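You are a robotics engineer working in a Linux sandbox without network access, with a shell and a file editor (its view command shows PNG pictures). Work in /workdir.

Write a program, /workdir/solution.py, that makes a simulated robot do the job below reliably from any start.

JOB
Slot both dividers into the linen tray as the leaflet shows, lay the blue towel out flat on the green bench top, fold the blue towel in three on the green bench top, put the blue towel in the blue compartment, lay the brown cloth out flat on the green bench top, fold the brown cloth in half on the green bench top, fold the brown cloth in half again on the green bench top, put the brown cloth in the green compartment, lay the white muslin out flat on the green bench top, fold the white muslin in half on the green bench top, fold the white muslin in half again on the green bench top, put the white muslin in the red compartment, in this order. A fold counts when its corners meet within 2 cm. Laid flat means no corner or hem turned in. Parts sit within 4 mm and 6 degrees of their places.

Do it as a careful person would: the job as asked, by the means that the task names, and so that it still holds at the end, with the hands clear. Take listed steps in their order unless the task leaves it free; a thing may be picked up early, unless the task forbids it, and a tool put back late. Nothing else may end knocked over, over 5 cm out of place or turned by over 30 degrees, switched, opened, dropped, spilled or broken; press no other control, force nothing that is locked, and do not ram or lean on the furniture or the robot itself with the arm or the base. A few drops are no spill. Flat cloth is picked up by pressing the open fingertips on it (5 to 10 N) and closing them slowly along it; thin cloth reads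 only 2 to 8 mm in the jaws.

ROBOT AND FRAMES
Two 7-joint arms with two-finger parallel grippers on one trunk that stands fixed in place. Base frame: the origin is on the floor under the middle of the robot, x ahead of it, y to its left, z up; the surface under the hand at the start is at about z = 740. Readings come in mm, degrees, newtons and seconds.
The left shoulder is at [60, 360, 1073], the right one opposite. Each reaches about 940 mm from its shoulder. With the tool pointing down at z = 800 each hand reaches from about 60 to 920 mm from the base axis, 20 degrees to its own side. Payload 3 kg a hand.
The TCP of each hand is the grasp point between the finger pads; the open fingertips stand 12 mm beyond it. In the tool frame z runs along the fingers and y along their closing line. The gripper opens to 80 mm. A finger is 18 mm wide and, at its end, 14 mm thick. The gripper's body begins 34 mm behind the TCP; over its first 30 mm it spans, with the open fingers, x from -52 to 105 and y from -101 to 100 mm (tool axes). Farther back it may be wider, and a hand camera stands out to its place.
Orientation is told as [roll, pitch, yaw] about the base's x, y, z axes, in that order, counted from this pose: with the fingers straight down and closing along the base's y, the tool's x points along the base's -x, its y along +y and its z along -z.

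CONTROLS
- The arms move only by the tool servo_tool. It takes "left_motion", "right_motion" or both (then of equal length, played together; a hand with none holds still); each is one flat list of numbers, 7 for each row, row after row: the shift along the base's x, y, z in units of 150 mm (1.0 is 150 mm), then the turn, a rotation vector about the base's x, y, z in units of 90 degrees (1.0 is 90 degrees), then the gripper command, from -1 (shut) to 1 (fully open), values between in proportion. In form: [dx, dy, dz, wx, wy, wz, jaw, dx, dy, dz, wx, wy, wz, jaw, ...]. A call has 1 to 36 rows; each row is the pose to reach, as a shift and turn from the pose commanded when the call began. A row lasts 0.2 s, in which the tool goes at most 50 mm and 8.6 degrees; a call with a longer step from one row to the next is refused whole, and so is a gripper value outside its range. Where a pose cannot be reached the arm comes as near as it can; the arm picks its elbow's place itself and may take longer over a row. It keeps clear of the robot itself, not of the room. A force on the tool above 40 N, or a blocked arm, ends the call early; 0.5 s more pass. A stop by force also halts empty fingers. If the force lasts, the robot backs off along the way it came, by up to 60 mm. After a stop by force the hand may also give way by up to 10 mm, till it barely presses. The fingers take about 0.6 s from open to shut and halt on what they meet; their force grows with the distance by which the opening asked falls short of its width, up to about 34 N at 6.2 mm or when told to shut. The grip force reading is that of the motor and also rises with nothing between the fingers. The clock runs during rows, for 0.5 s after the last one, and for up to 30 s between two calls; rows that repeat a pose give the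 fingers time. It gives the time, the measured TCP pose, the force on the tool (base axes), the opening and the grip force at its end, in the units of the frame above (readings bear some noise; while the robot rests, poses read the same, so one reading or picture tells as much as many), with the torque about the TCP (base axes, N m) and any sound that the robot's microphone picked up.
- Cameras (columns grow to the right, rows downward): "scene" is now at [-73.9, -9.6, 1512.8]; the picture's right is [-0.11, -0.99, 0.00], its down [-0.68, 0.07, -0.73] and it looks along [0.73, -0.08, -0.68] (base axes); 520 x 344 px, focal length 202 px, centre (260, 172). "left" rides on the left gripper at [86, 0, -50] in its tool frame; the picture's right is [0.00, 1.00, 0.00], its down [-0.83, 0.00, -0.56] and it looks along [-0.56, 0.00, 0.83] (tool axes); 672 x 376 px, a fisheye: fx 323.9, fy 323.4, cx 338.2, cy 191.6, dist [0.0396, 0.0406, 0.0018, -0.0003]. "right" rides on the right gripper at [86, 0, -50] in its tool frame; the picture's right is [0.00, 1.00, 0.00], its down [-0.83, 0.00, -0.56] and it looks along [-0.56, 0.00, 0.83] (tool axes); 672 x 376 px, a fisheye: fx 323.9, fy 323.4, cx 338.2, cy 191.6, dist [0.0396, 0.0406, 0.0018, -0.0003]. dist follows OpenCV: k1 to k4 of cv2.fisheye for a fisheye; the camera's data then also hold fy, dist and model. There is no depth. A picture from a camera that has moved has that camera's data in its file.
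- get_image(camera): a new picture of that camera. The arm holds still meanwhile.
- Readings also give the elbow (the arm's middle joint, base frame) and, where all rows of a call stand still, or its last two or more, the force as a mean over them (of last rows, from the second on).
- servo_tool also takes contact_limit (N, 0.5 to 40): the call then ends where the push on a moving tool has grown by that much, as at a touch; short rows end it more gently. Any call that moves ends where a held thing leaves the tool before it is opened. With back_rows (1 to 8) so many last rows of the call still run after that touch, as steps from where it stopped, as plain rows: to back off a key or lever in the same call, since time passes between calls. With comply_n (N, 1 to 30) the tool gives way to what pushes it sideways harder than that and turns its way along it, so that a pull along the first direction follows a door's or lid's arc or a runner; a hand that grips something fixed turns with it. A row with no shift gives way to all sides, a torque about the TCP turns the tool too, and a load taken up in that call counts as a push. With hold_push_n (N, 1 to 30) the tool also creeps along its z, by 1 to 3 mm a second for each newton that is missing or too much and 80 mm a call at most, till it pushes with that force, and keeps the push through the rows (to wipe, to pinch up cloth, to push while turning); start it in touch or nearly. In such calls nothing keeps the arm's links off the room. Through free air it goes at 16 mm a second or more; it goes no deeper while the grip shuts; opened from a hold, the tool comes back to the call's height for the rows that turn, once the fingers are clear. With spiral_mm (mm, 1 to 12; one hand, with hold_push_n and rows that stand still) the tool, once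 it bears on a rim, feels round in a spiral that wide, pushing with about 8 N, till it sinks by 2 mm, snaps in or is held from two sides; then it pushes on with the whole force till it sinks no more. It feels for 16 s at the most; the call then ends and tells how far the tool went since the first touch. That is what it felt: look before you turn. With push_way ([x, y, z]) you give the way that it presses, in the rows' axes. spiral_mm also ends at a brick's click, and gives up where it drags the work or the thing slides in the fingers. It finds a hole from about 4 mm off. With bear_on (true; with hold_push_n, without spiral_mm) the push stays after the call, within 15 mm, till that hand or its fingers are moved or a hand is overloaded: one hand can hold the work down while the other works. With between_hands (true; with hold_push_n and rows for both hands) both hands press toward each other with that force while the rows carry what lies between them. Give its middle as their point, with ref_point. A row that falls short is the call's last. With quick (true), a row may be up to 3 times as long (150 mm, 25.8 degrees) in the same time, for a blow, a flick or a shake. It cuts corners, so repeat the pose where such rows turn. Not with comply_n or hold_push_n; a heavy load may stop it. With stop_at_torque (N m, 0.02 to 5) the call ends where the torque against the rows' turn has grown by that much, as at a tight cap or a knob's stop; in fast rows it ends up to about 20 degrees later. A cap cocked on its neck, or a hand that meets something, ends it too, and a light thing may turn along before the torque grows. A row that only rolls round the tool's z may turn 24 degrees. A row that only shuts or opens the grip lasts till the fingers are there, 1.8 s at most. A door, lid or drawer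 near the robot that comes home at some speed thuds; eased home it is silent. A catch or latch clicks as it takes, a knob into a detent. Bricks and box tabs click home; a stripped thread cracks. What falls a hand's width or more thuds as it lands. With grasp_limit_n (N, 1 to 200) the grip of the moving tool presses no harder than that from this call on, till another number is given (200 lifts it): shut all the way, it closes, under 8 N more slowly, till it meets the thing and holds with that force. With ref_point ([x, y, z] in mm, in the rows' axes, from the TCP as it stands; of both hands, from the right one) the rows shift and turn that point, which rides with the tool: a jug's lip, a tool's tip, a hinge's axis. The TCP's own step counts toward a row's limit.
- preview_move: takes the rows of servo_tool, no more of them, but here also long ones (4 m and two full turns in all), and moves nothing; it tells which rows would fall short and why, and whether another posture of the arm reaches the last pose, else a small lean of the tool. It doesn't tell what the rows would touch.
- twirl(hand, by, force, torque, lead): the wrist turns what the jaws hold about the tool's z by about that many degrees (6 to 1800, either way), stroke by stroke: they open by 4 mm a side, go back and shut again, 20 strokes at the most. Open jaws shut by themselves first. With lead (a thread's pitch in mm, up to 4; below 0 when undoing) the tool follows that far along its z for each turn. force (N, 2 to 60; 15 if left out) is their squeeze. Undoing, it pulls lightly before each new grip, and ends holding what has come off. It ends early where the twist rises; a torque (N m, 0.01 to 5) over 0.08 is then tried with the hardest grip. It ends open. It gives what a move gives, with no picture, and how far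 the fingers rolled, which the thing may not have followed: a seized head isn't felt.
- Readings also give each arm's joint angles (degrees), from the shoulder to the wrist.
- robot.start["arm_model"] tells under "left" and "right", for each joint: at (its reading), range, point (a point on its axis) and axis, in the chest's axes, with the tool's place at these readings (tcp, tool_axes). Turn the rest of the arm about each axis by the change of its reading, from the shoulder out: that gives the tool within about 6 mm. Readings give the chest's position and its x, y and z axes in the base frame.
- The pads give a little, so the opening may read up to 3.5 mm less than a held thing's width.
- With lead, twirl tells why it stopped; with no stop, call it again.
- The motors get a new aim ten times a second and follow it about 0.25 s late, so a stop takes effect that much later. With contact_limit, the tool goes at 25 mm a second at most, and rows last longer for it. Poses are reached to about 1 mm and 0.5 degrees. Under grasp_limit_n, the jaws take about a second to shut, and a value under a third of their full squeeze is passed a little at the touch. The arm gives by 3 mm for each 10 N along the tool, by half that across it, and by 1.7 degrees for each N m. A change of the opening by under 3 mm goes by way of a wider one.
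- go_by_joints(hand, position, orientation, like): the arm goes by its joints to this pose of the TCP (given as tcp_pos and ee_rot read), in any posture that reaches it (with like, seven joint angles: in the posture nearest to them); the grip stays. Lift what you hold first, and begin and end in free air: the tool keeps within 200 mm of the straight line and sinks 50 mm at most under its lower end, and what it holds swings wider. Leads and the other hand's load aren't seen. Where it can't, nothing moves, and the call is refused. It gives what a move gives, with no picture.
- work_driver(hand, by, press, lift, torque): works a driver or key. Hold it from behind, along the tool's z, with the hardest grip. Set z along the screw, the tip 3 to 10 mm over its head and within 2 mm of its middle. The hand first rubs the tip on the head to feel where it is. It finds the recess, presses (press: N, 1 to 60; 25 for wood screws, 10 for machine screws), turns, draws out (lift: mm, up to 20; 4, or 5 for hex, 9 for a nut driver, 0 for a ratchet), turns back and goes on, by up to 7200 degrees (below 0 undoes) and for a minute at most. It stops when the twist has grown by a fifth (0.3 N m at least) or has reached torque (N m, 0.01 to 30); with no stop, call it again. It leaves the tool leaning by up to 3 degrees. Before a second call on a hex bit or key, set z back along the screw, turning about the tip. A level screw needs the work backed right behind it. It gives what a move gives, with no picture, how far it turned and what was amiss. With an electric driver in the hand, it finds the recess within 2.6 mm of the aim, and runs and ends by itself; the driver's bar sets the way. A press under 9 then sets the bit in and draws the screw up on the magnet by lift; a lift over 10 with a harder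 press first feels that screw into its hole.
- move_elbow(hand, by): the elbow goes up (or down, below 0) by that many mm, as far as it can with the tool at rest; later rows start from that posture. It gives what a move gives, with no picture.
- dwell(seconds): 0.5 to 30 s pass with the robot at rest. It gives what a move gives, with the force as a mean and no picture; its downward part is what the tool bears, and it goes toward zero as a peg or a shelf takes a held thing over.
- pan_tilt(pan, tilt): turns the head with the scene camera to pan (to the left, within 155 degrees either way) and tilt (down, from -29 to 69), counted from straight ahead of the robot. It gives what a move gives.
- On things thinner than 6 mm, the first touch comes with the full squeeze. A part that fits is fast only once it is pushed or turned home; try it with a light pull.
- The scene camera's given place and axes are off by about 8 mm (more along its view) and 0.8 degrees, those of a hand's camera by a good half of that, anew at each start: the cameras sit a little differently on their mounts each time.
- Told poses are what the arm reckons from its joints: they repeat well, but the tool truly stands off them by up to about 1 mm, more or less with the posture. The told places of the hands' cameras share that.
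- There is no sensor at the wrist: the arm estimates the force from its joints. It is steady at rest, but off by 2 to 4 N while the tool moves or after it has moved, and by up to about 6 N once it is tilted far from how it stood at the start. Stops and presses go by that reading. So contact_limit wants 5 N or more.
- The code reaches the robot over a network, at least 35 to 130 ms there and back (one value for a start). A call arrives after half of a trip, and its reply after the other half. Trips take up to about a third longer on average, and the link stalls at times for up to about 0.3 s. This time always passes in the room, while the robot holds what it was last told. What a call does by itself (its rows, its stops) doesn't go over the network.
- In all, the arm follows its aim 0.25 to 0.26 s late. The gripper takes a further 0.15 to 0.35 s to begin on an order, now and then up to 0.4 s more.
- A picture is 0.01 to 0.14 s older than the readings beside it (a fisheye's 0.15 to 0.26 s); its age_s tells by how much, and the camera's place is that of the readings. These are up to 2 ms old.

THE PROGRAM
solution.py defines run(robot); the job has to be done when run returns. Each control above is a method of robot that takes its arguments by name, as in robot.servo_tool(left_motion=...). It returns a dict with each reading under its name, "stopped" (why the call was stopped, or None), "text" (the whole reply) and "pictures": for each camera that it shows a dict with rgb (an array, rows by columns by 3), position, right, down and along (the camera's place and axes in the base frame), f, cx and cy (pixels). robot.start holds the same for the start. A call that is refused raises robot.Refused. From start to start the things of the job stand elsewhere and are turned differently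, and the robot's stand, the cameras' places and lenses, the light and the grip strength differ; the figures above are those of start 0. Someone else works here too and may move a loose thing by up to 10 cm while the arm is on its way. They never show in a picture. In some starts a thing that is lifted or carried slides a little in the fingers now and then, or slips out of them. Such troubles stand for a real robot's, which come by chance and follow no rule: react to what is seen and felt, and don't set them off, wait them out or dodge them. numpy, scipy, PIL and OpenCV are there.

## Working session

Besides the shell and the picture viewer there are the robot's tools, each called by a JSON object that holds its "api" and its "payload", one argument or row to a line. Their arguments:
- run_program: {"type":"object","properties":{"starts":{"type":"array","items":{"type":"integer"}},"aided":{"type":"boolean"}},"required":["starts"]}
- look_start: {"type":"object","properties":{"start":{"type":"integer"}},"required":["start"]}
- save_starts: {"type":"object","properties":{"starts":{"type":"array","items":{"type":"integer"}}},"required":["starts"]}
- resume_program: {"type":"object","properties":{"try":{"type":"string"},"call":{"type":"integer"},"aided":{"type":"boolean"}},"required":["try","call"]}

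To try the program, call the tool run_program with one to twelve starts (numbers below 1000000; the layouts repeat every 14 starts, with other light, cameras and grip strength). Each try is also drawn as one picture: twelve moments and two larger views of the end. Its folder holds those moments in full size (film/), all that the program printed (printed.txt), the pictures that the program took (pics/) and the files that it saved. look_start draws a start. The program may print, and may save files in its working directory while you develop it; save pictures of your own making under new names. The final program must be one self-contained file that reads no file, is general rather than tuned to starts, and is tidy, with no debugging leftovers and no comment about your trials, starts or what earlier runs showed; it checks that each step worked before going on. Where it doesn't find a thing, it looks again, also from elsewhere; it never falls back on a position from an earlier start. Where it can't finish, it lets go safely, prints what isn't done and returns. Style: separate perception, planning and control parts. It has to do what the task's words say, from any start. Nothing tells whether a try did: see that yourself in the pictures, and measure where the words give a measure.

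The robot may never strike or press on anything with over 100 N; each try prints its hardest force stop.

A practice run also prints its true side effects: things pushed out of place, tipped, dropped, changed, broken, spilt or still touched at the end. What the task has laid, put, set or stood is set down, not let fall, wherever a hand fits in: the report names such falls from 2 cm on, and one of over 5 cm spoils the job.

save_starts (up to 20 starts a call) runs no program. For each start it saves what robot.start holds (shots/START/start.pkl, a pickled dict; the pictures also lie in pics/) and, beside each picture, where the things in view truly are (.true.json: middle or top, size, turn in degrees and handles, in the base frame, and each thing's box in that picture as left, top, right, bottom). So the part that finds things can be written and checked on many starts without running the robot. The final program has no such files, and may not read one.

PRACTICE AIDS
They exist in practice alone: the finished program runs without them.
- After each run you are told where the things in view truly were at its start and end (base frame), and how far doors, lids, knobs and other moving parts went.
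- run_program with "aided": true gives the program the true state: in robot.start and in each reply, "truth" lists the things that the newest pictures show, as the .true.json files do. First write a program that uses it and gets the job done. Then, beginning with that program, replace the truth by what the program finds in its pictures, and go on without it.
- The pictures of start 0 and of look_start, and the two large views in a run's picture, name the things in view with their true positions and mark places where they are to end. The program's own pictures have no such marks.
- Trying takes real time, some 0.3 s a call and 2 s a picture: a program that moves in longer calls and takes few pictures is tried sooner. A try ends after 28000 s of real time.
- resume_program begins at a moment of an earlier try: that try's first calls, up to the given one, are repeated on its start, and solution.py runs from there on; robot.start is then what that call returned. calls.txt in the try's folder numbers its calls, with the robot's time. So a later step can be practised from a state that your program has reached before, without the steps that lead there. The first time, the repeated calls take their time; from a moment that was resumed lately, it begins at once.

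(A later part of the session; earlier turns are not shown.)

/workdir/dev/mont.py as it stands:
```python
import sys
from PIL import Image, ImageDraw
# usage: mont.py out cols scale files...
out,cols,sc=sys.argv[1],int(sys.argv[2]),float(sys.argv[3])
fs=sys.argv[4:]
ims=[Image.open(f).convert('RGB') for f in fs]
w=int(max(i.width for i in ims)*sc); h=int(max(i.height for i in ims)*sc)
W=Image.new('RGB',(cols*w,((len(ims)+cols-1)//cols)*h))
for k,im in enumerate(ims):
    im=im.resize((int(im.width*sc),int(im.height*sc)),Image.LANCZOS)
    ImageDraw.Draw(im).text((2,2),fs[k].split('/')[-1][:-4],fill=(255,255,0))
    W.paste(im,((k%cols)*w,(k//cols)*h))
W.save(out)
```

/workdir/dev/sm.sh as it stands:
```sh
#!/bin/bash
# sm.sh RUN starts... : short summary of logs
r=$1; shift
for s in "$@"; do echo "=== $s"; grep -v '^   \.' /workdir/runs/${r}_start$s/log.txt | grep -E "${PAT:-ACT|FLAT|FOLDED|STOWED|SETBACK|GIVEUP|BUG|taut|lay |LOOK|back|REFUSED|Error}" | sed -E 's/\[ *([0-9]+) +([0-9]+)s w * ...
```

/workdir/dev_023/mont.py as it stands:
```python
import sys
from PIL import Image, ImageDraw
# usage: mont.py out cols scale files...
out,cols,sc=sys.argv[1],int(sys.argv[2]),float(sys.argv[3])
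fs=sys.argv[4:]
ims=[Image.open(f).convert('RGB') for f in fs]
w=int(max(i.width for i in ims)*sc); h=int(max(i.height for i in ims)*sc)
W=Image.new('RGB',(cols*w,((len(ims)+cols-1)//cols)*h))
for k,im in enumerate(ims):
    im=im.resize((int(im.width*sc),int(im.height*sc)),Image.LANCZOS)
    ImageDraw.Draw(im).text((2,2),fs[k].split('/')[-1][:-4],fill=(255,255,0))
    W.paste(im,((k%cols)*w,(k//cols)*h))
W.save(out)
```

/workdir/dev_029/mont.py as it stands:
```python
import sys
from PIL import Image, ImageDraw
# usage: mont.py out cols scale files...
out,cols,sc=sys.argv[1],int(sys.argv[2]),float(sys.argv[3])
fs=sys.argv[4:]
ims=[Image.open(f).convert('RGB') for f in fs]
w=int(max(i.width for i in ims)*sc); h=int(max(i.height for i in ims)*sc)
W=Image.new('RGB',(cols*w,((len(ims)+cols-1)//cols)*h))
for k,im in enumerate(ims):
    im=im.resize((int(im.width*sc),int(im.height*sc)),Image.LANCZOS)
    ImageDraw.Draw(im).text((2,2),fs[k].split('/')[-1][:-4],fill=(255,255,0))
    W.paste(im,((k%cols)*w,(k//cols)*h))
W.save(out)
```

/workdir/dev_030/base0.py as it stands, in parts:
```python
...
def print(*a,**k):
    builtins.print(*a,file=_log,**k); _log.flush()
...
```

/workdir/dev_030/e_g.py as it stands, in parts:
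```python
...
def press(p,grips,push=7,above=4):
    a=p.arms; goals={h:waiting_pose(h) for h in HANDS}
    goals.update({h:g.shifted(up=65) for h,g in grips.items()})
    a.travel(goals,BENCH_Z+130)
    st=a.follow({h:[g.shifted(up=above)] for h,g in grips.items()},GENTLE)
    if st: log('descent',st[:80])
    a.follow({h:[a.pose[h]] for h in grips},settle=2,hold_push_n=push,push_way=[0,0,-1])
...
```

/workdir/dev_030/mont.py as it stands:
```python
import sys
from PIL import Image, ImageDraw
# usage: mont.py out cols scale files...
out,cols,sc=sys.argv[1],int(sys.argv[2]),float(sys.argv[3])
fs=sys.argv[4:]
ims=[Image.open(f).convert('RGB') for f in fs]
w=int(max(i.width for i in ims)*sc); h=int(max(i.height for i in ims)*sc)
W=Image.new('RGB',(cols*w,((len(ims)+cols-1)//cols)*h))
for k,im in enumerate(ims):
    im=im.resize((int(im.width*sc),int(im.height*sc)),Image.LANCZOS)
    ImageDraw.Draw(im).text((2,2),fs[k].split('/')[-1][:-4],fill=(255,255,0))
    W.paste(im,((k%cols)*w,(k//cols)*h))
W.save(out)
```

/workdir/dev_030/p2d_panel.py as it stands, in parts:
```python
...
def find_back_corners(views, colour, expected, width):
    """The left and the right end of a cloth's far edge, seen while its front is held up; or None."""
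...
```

View /workdir/v/m.png

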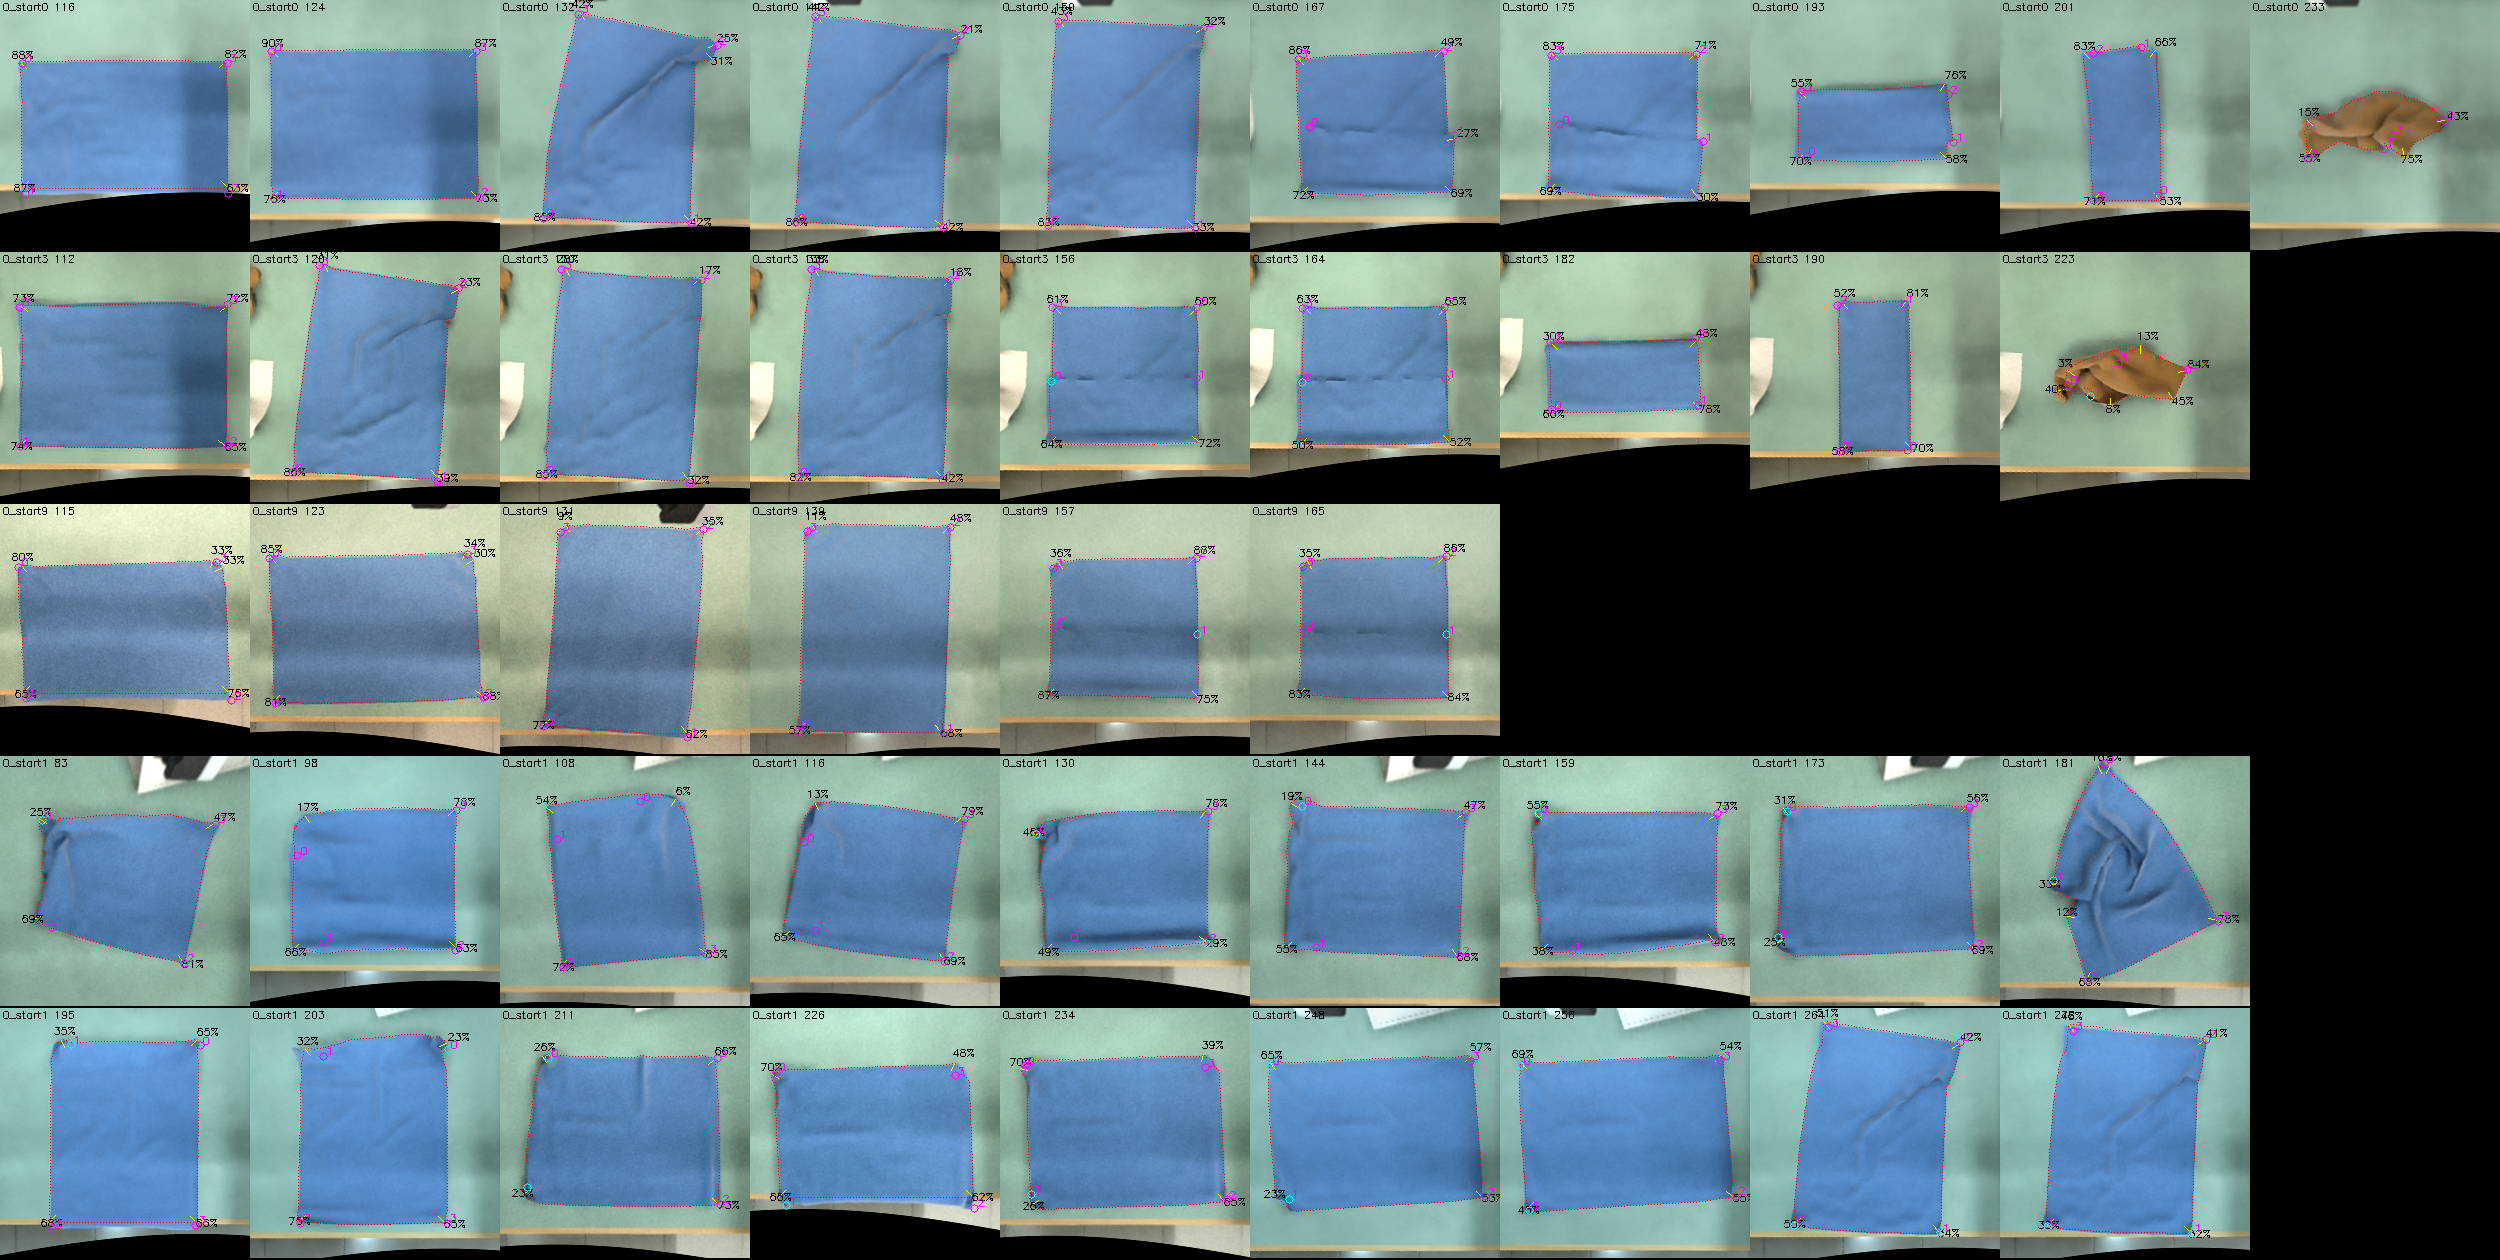

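```bash
cd /workdir; cat dev/pk.sh; for s in 0 3 4 2; do grep -E "clamped|hanging|laid|STOWED|clamp " runs/030_start$s/log.txt | tail -n 12 | grep -A4 -E "clamp \{'right" | cut -c1-230; done; ls runs/030_start3/pics | tr '\n' ' ' | tail -c 1500; sed -n '/^\[190 /,/^\[206 /p' runs/030_start3/log.txt | grep '^   \.' | cut -c1-170
```

```text
#!/bin/bash
# pk.sh RUN cols scale numbers... -> v/m.png
r=/workdir/runs/$1/pics; c=$2; s=$3; shift 3; f=""
for n in "$@"; do f="$f $(ls $r/$(printf %03d $n)_*.png)"; done
rm -f /workdir/v/m.png; python3 /workdir/dev/mont.py /workdir/v/m.png $c $s $f
[207   348s w  791] clamp {'right': (2.3, 33.8, array([515.4, -36.9, 756.1]), array([-0.9, -0.8,  0.4]))}
[208   348s w  792] clamped ([[533, -100, 743], [829, -67, 742], [817, 28, 741], [522, 27, 740]], 0.36, 755.0)
[211   357s w  822] hanging ([[864, -685, 1087], [924, -670, 803], [888, -582, 814], [858, -632, 1075]], 0.07, 1113.0)
[212   363s w  839] laid {'right': (2.3, 33.9, array([ 617.5, -662.6,  773.7]), array([-0.5, -0.9,  0.9]))}
[216   367s w  849] STOWED ([[620, -727, 750], [913, -683, 747], [870, -590, 747], [606, -600, 747]], 0.37, 765.0) [ 766.8 -664.5] [296, 264, 102, 128, 285, 318]
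[197   334s w  793] clamp {'right': (3.1, 32.9, array([516. , -37.6, 755.4]), array([-1.7, -1.5,  0.2]))}
[198   334s w  794] clamped ([[519, -100, 743], [814, -95, 743], [811, 38, 741], [519, 33, 738]], 0.36, 755.0)
[201   343s w  823] hanging ([[868, -688, 1096], [917, -680, 810], [881, -567, 817], [862, -586, 1085]], 0.07, 1108.0)
[202   348s w  843] laid {'right': (3.1, 33.0, array([ 614.6, -668.2,  772.4]), array([0.1, 0. , 0.3]))}
[206   353s w  851] STOWED ([[606, -730, 749], [900, -698, 749], [855, -587, 747], [612, -656, 747]], 0.33, 770.0) [ 763.3 -668.5] [296, 253, 120, 74, 287, 291]
[187   305s w  692] clamp {'right': (2.9, 42.7, array([515.2, -36.5, 756.7]), array([-1.8,  2.3, -2. ]))}
[188   305s w  693] clamped ([[637, -101, 741], [636, -102, 741], [641, -99, 742], [621, -107, 741]], 0.25, 770.0)
[191   312s w  727] hanging ([[939, -508, 816], [955, -531, 816], [964, -526, 814], [958, -543, 840]], 0.11, 957.0)
[192   315s w  745] laid {'right': (2.9, 42.8, array([ 785.2, -485.2,  775.7]), array([1.5, 0.1, 3.2]))}
[196   320s w  758] STOWED ([[875, -517, 747], [874, -559, 747], [883, -552, 749], [857, -561, 747]], 0.23, 783.0) [ 839.9 -486. ] [42, 28, 12, 48, 36, 17]
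[250   412s w  931] clamp {'right': (2.0, 41.0, array([515.5, -34.6, 756.9]), array([ 1.5, -3.1,  1.7]))}
[251   412s w  932] clamped ([[663, 23, 744], [652, 36, 742], [650, 33, 750], [649, 36, 741]], 0.26, 755.0)
[254   418s w  955] hanging ([[788, -444, 803], [786, -442, 805], [798, -434, 816], [762, -443, 809]], 0.1, 951.0)
[255   422s w  968] laid {'right': (1.8, 40.4, array([ 607.6, -485.1,  775.3]), array([ 2.4, -0.6,  4.1]))}
[259   426s w  980] STOWED ([[730, -428, 747], [727, -421, 747], [721, -419, 756], [718, -422, 747]], 0.27, 763.0) [ 665.8 -486.6] [8, 10, 11, 13, 16, 9]
ight.png 045_right.json 045_right.png 059_right.json 059_right.png 061_left.json 061_left.png 062_right.json 062_right.png 075_left.json 075_left.png 076_right.json 076_right.png 079_left.json 079_left.png 080_right.json 080_right.png 082_left.json 082_left.png 083_right.json 083_right.png 100_left.json 100_left.png 101_right.json 101_right.png 118_left.json 118_left.png 119_right.json 119_right.png 136_left.json 136_left.png 137_right.json 137_right.png 145_left.json 145_left.png 146_right.json 146_right.png 156_left.json 156_left.png 157_right.json 157_right.png 165_left.json 165_left.png 166_right.json 166_right.png 175_scene.json 175_scene.png 178_left.json 178_left.png 179_right.json 179_right.png 185_left.json 185_left.png 186_right.json 186_right.png 193_left.json 193_left.png 194_right.json 194_right.png 203_scene.json 203_scene.png 206_left.json 206_left.png 207_right.json 207_right.png 212_left.json 212_left.png 213_right.json 213_right.png 221_left.json 221_left.png 222_right.json 222_right.png 231_scene.json 231_scene.png 234_scene.json 234_scene.png 239_right.json 239_right.png 241_left.json 241_left.png 242_right.json 242_right.png 244_left.json 244_left.png 245_right.json 245_right.png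 256_left.json 256_left.png 257_right.json 257_right.png 272_left.json 272_left.png 273_right.json 273_right.png 287_left.json 287_left.png 288_right.json 288_right.png 295_left.json 295_left.png 296_right.json 296_right.png 311_left.json 311_left.png 312_right.json 312_right.png    . 191  322.2 11 {'quick': True} l[ 568.4  539.5 1128.6][-0. 16.  0.] F[-1.  0. -0.] w80.0 g0 r[525.1 -58.1 817.8][-55.  -0.  90.] F[-2.  0. -0.] w76.0 g0 
   . 192  324.0 6  r[535.8 -37.7 725.9][-55.  -0.  90.] F[-2. -1. -2.] w76.0 g0 
   . 193  325.5 2 {'grasp_limit_n': 10} r[536.2 -38.2 727.4][-55.   0.  90.] F[-2. -1.  1.] w58.9 g0 
   . 194  331.1 25  r[515.9 -37.6 755.4][-55.  -0.  90.] F[-2. -2.  0.] w3.5 g9 
   . 195  331.8 1 {'grasp_limit_n': 200} r[516.  -37.6 755.4][-55.  -0.  90.] F[-2. -2.  0.] w3.5 g10 
   . 196  332.6 1  r[516.  -37.6 755.4][-55.  -0.  90.] F[-2. -2.  0.] w3.5 g9 
   . 197  334.0 2  r[516.  -37.6 755.4][-55.  -0.  90.] F[-2. -2.  0.] w3.1 g33 
   . 199  338.1 17  r[ 679.5  -38.2 1111.4][-25.   0.  90.] F[-1.  0. -1.] w3.1 g33 
   . 200  343.1 22  r[ 886.4 -645.  1111.6][-34.   0.  90.] F[-2. -0. -0.] w3.1 g33 
   . 202  348.4 23  r[ 614.6 -668.2  772.4][-5. -0. 90.] F[0. 0. 0.] w3.1 g33 
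   . 203  349.6 1  r[ 614.9 -668.2  772.9][-5. -0. 90.] F[-0. -0.  0.] w22.2 g0 
   . 204  350.9 4  r[ 612.2 -668.8  842.7][-5. -0. 90.] F[-0.  0. -0.] w22.2 g0 
   . 205  352.7 6 {'quick': True} l[ 569.2  539.6 1128.7][-0. 16.  0.] F[-2.  1. -2.] w80.0 g0 r[ 763.1 -580.7  954.9][ 0. 29. 90.] F[-2. -0. -1.] w79.6 g0 
```

```bash
cd /workdir; f=""; for s in 0 3 4 2; do python3 - <<EOF
import glob,re
p=sorted(glob.glob('runs/030_start$s/pics/*_scene.png')); 
import json
al=sorted(glob.glob('runs/030_start$s/pics/*.png'))
for a,b,c in zip(al,al[1:],al[2:]):
    if 'scene' in a and 'scene' in b: print(b,c); break
EOF
done > /tmp/f.txt; cat /tmp/f.txt; python3 dev/mont.py v/m.png 4 0.9 $(cut -d' ' -f2 /tmp/f.txt) $(cut -d' ' -f1 /tmp/f.txt)
```

```text
runs/030_start0/pics/246_scene.png runs/030_start0/pics/251_right.png
runs/030_start3/pics/234_scene.png runs/030_start3/pics/239_right.png
runs/030_start4/pics/223_scene.png runs/030_start4/pics/228_right.png
runs/030_start2/pics/289_scene.png runs/030_start2/pics/294_right.png
```

View /workdir/v/m.png

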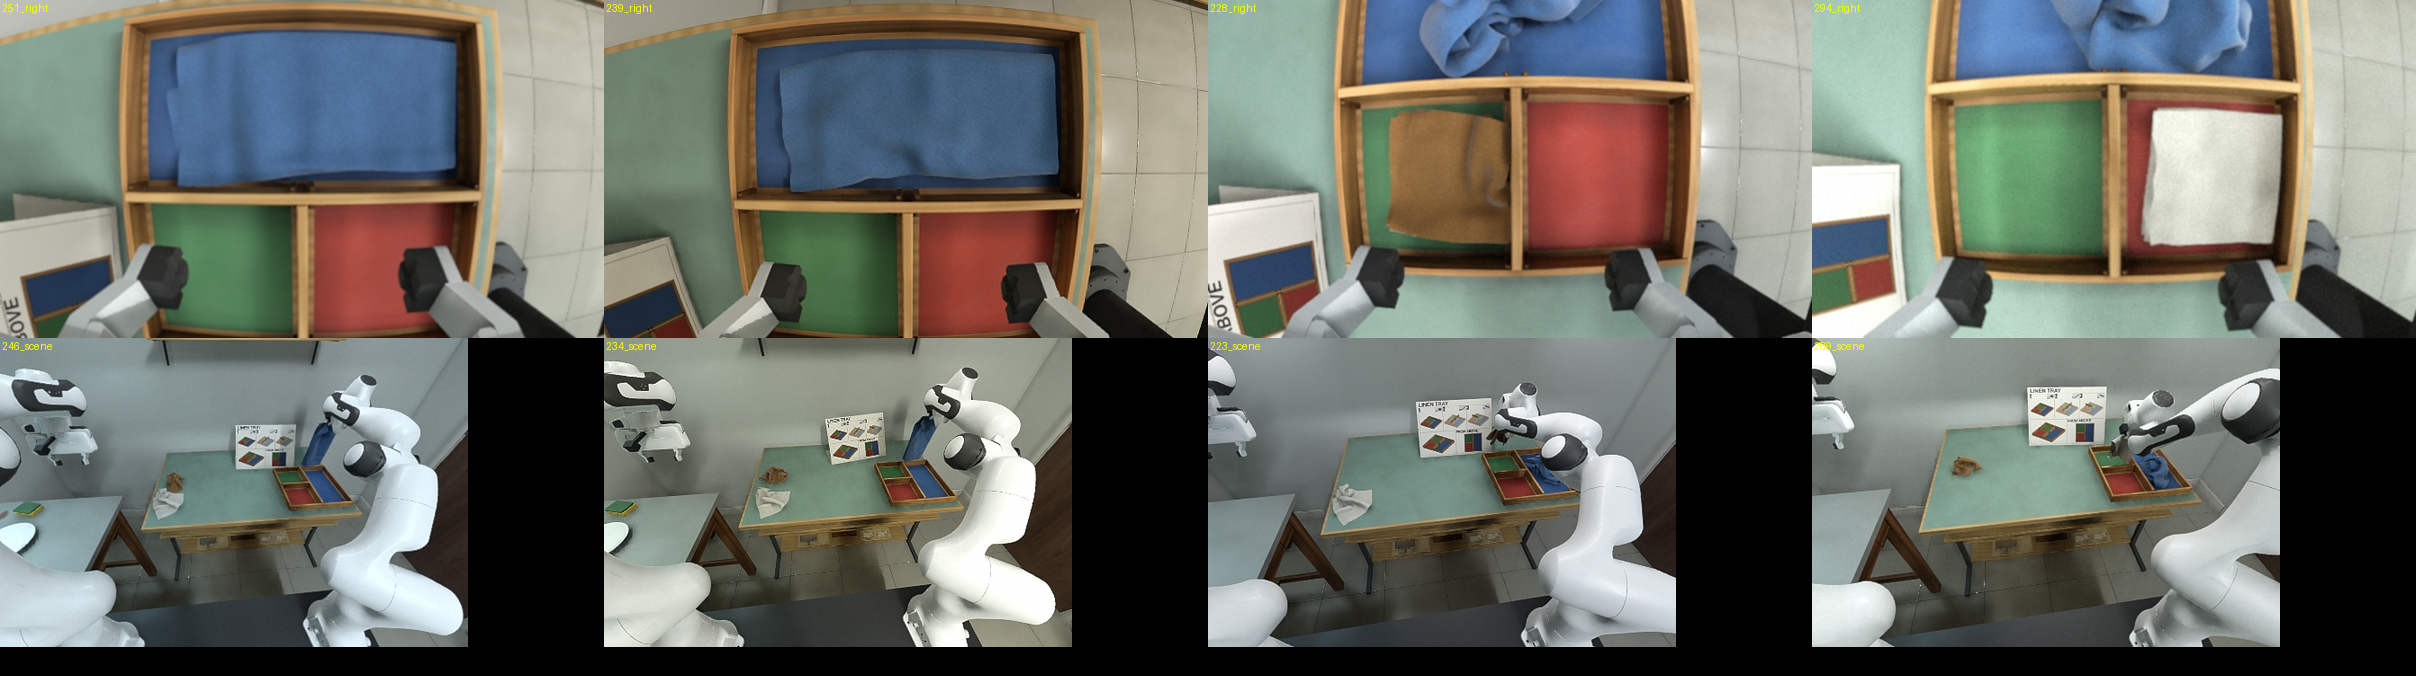

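```bash
cd /workdir
cat dev/t_seg.py | head -50; cat dev/ds.py | head -40; grep -E "edge|shove|LOOK|clamped" runs/030_start4/log.txt | sed -n '/^\[172/,/^\[188/p' | cut -c1-260
```

```text
exec(open('/workdir/dev/ds.py').read()); load('p0_head','p1_geom','p2a_view','p2b_tray','p2c_cloth')
def draw(o,view,truth=None,half=190,sc=1.0,tips=None,centre=None):
    c=o.middle if centre is None else centre
    g=Grid.around(c,half,1/sc); im=view.sample(g.points(741))[0]; im=np.ascontiguousarray(np.clip(im*min(1.6,150/np.median(im)),0,255).astype('uint8')[::-1,::-1])
    P=lambda xy:(int(round((c[1]+half-xy[1])*sc))-1,int(round((c[0]+half-xy[0])*sc))-1)
    for q in o.rim[::3]: cv2.circle(im,P(q),0,(255,0,0),-1)
    for k,t in enumerate(o.tips() if tips is None else tips):
        cv2.line(im,P(t.xy),P(t.xy+15*t.inward),(255,255,0),1); cv2.putText(im,f'{t.angle:.0f}' if not t.chance else f'{t.chance*100:.0f}%',P(t.xy-14*t.inward+[0,10]),0,0.35,(0,0,0),1)
    if truth:
        for k,q in enumerate(truth['own_corners']): cv2.circle(im,P(q),4,(255,0,255) if q[2]<746 else (0,255,255),1); cv2.putText(im,str(k),P(np.array(q[:2])+[3,-5]),0,0.35,(255,0,255),1)
    return im
if __name__=='__main__':
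  rows=[]
  for run in ('011_start10','011_start4','011_start9'):
    tray,bench,cams,es=load_run('runs/'+run); a,b=overview_pairs(es)[0]
    V=[view_of(e,cams) for e in (a,b)]; r=[]
    for c in CLOTHS:
        t0=time.time(); o=find_cloth(V,c.colour,tray,bench); T=o.tips(); print(run,c.name,o.area,time.time()-t0)
        for t in T: print('   ',t.xy.round(),round(t.angle),round(t.bluntness,1),t.runs,round(t.mottle,3),round(t.parallax,1),round(min(dist(t.xy,q[:2]) for q in b['truth'][c.name]['own_corners'])))
        r.append(draw(o,V[0] if o.middle[1]>0 else V[1],b['truth'][c.name],160,1.2))
    rows.append(np.hstack(r))
  save('v/m.png',np.vstack(rows))
exec(open('/workdir/dev/off.py').read())
def load_run(run):
    """-> tray, bench, list of (call, cam, View, truth)"""
    t,b,c=pickle.load(open(f'{run}/cal.pkl','rb'))
    cams={}
    for h in c: cams[h]=Camera(); cams[h].__dict__.update(c[h])
    files=[f for f in sorted(glob.glob(f'{run}/pics/*.png'),key=lambda f:int(os.path.basename(f).split('_')[0])) if not os.path.basename(f).startswith('000')]
    lines=[l.split(' ',2) for l in open(f'{run}/truth.txt')] if os.path.exists(f'{run}/truth.txt') else []
    out=[]
    if lines and len(files)>len(lines): files=files[-len(lines):]
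    for i,f in enumerate(files):
        cam=f[:-4].split('_')[-1]
        tr=json.loads(lines[i][2]) if i<len(lines) else {}
        out.append(dict(file=f,call=int(lines[i][0]) if i<len(lines) else -1,cam=cam,truth=tr))
    return Frame(**t),Frame(**b),cams,out
def view_of(e,cams,op=80): return View(pic(e['file']),cams[e['cam']],op)
def overview_pairs(es):
    P=[]
    for a,b in zip(es,es[1:]):
        if a['cam']=='left' and b['cam']=='right':
            pa=json.load(open(a['file'][:-4]+'.json'))['position']; pb=json.load(open(b['file'][:-4]+'.json'))['position']
            if abs(pa[2]-pb[2])<40 and abs(pa[0]-pb[0])<70 and 200<pa[1]-pb[1]<450: P.append((a,b))
    return P
[172   280s w  641] LOOK brown area 0.25 [655.4 -29.6] yaw -0.8 [144.3 129.6 140.3 138.4] gaps [6.8 3.2 7.9 3.1] wavy 2 ([[715, -97, 741], [715, -98, 741], [721, -95, 743], [713, -100, 745]], 0.26, 767.0)
[172   280s w  641] edge [55.4 65.8] turn 0.7 [-57.6  -5.4]
[172   280s w  641] shove [-57.6  -5.4] 1 {'right': array([618., -28.])}
[180   291s w  664] LOOK brown area 0.23 [603.  -34.6] yaw -0.8 [140.8 125.8 144.4 120.9] gaps [3.8 2.6 9.8 5.7] wavy 3 ([[659, -102, 741], [658, -103, 741], [664, -100, 743], [657, -105, 745]], 0.26, 761.0)
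[180   291s w  664] edge [0.4 5.4] turn 0.7 [ 0.1 -0.5]
[188   305s w  693] clamped ([[637, -101, 741], [636, -102, 741], [641, -99, 742], [621, -107, 741]], 0.25, 770.0)
```

```bash
cd /workdir; ls; wc -l dev/p*.py
```

```text
__pycache__
dev
dev_023
dev_029
dev_030
ds
pics
runs
shots
sim
solution.py
start0
v
   67 dev/p0_head.py
   68 dev/p1_geom.py
  197 dev/p2a_view.py
  173 dev/p2b_tray.py
  136 dev/p2c_cloth.py
  101 dev/p2d_panel.py
  204 dev/p3a_pose.py
  216 dev/p3b_cloth.py
  149 dev/p3c_fold.py
  139 dev/p4a_arms.py
   84 dev/p4b_handling.py
  142 dev/p5a_job.py
  326 dev/p5b_cloth.py
 2002 total
```

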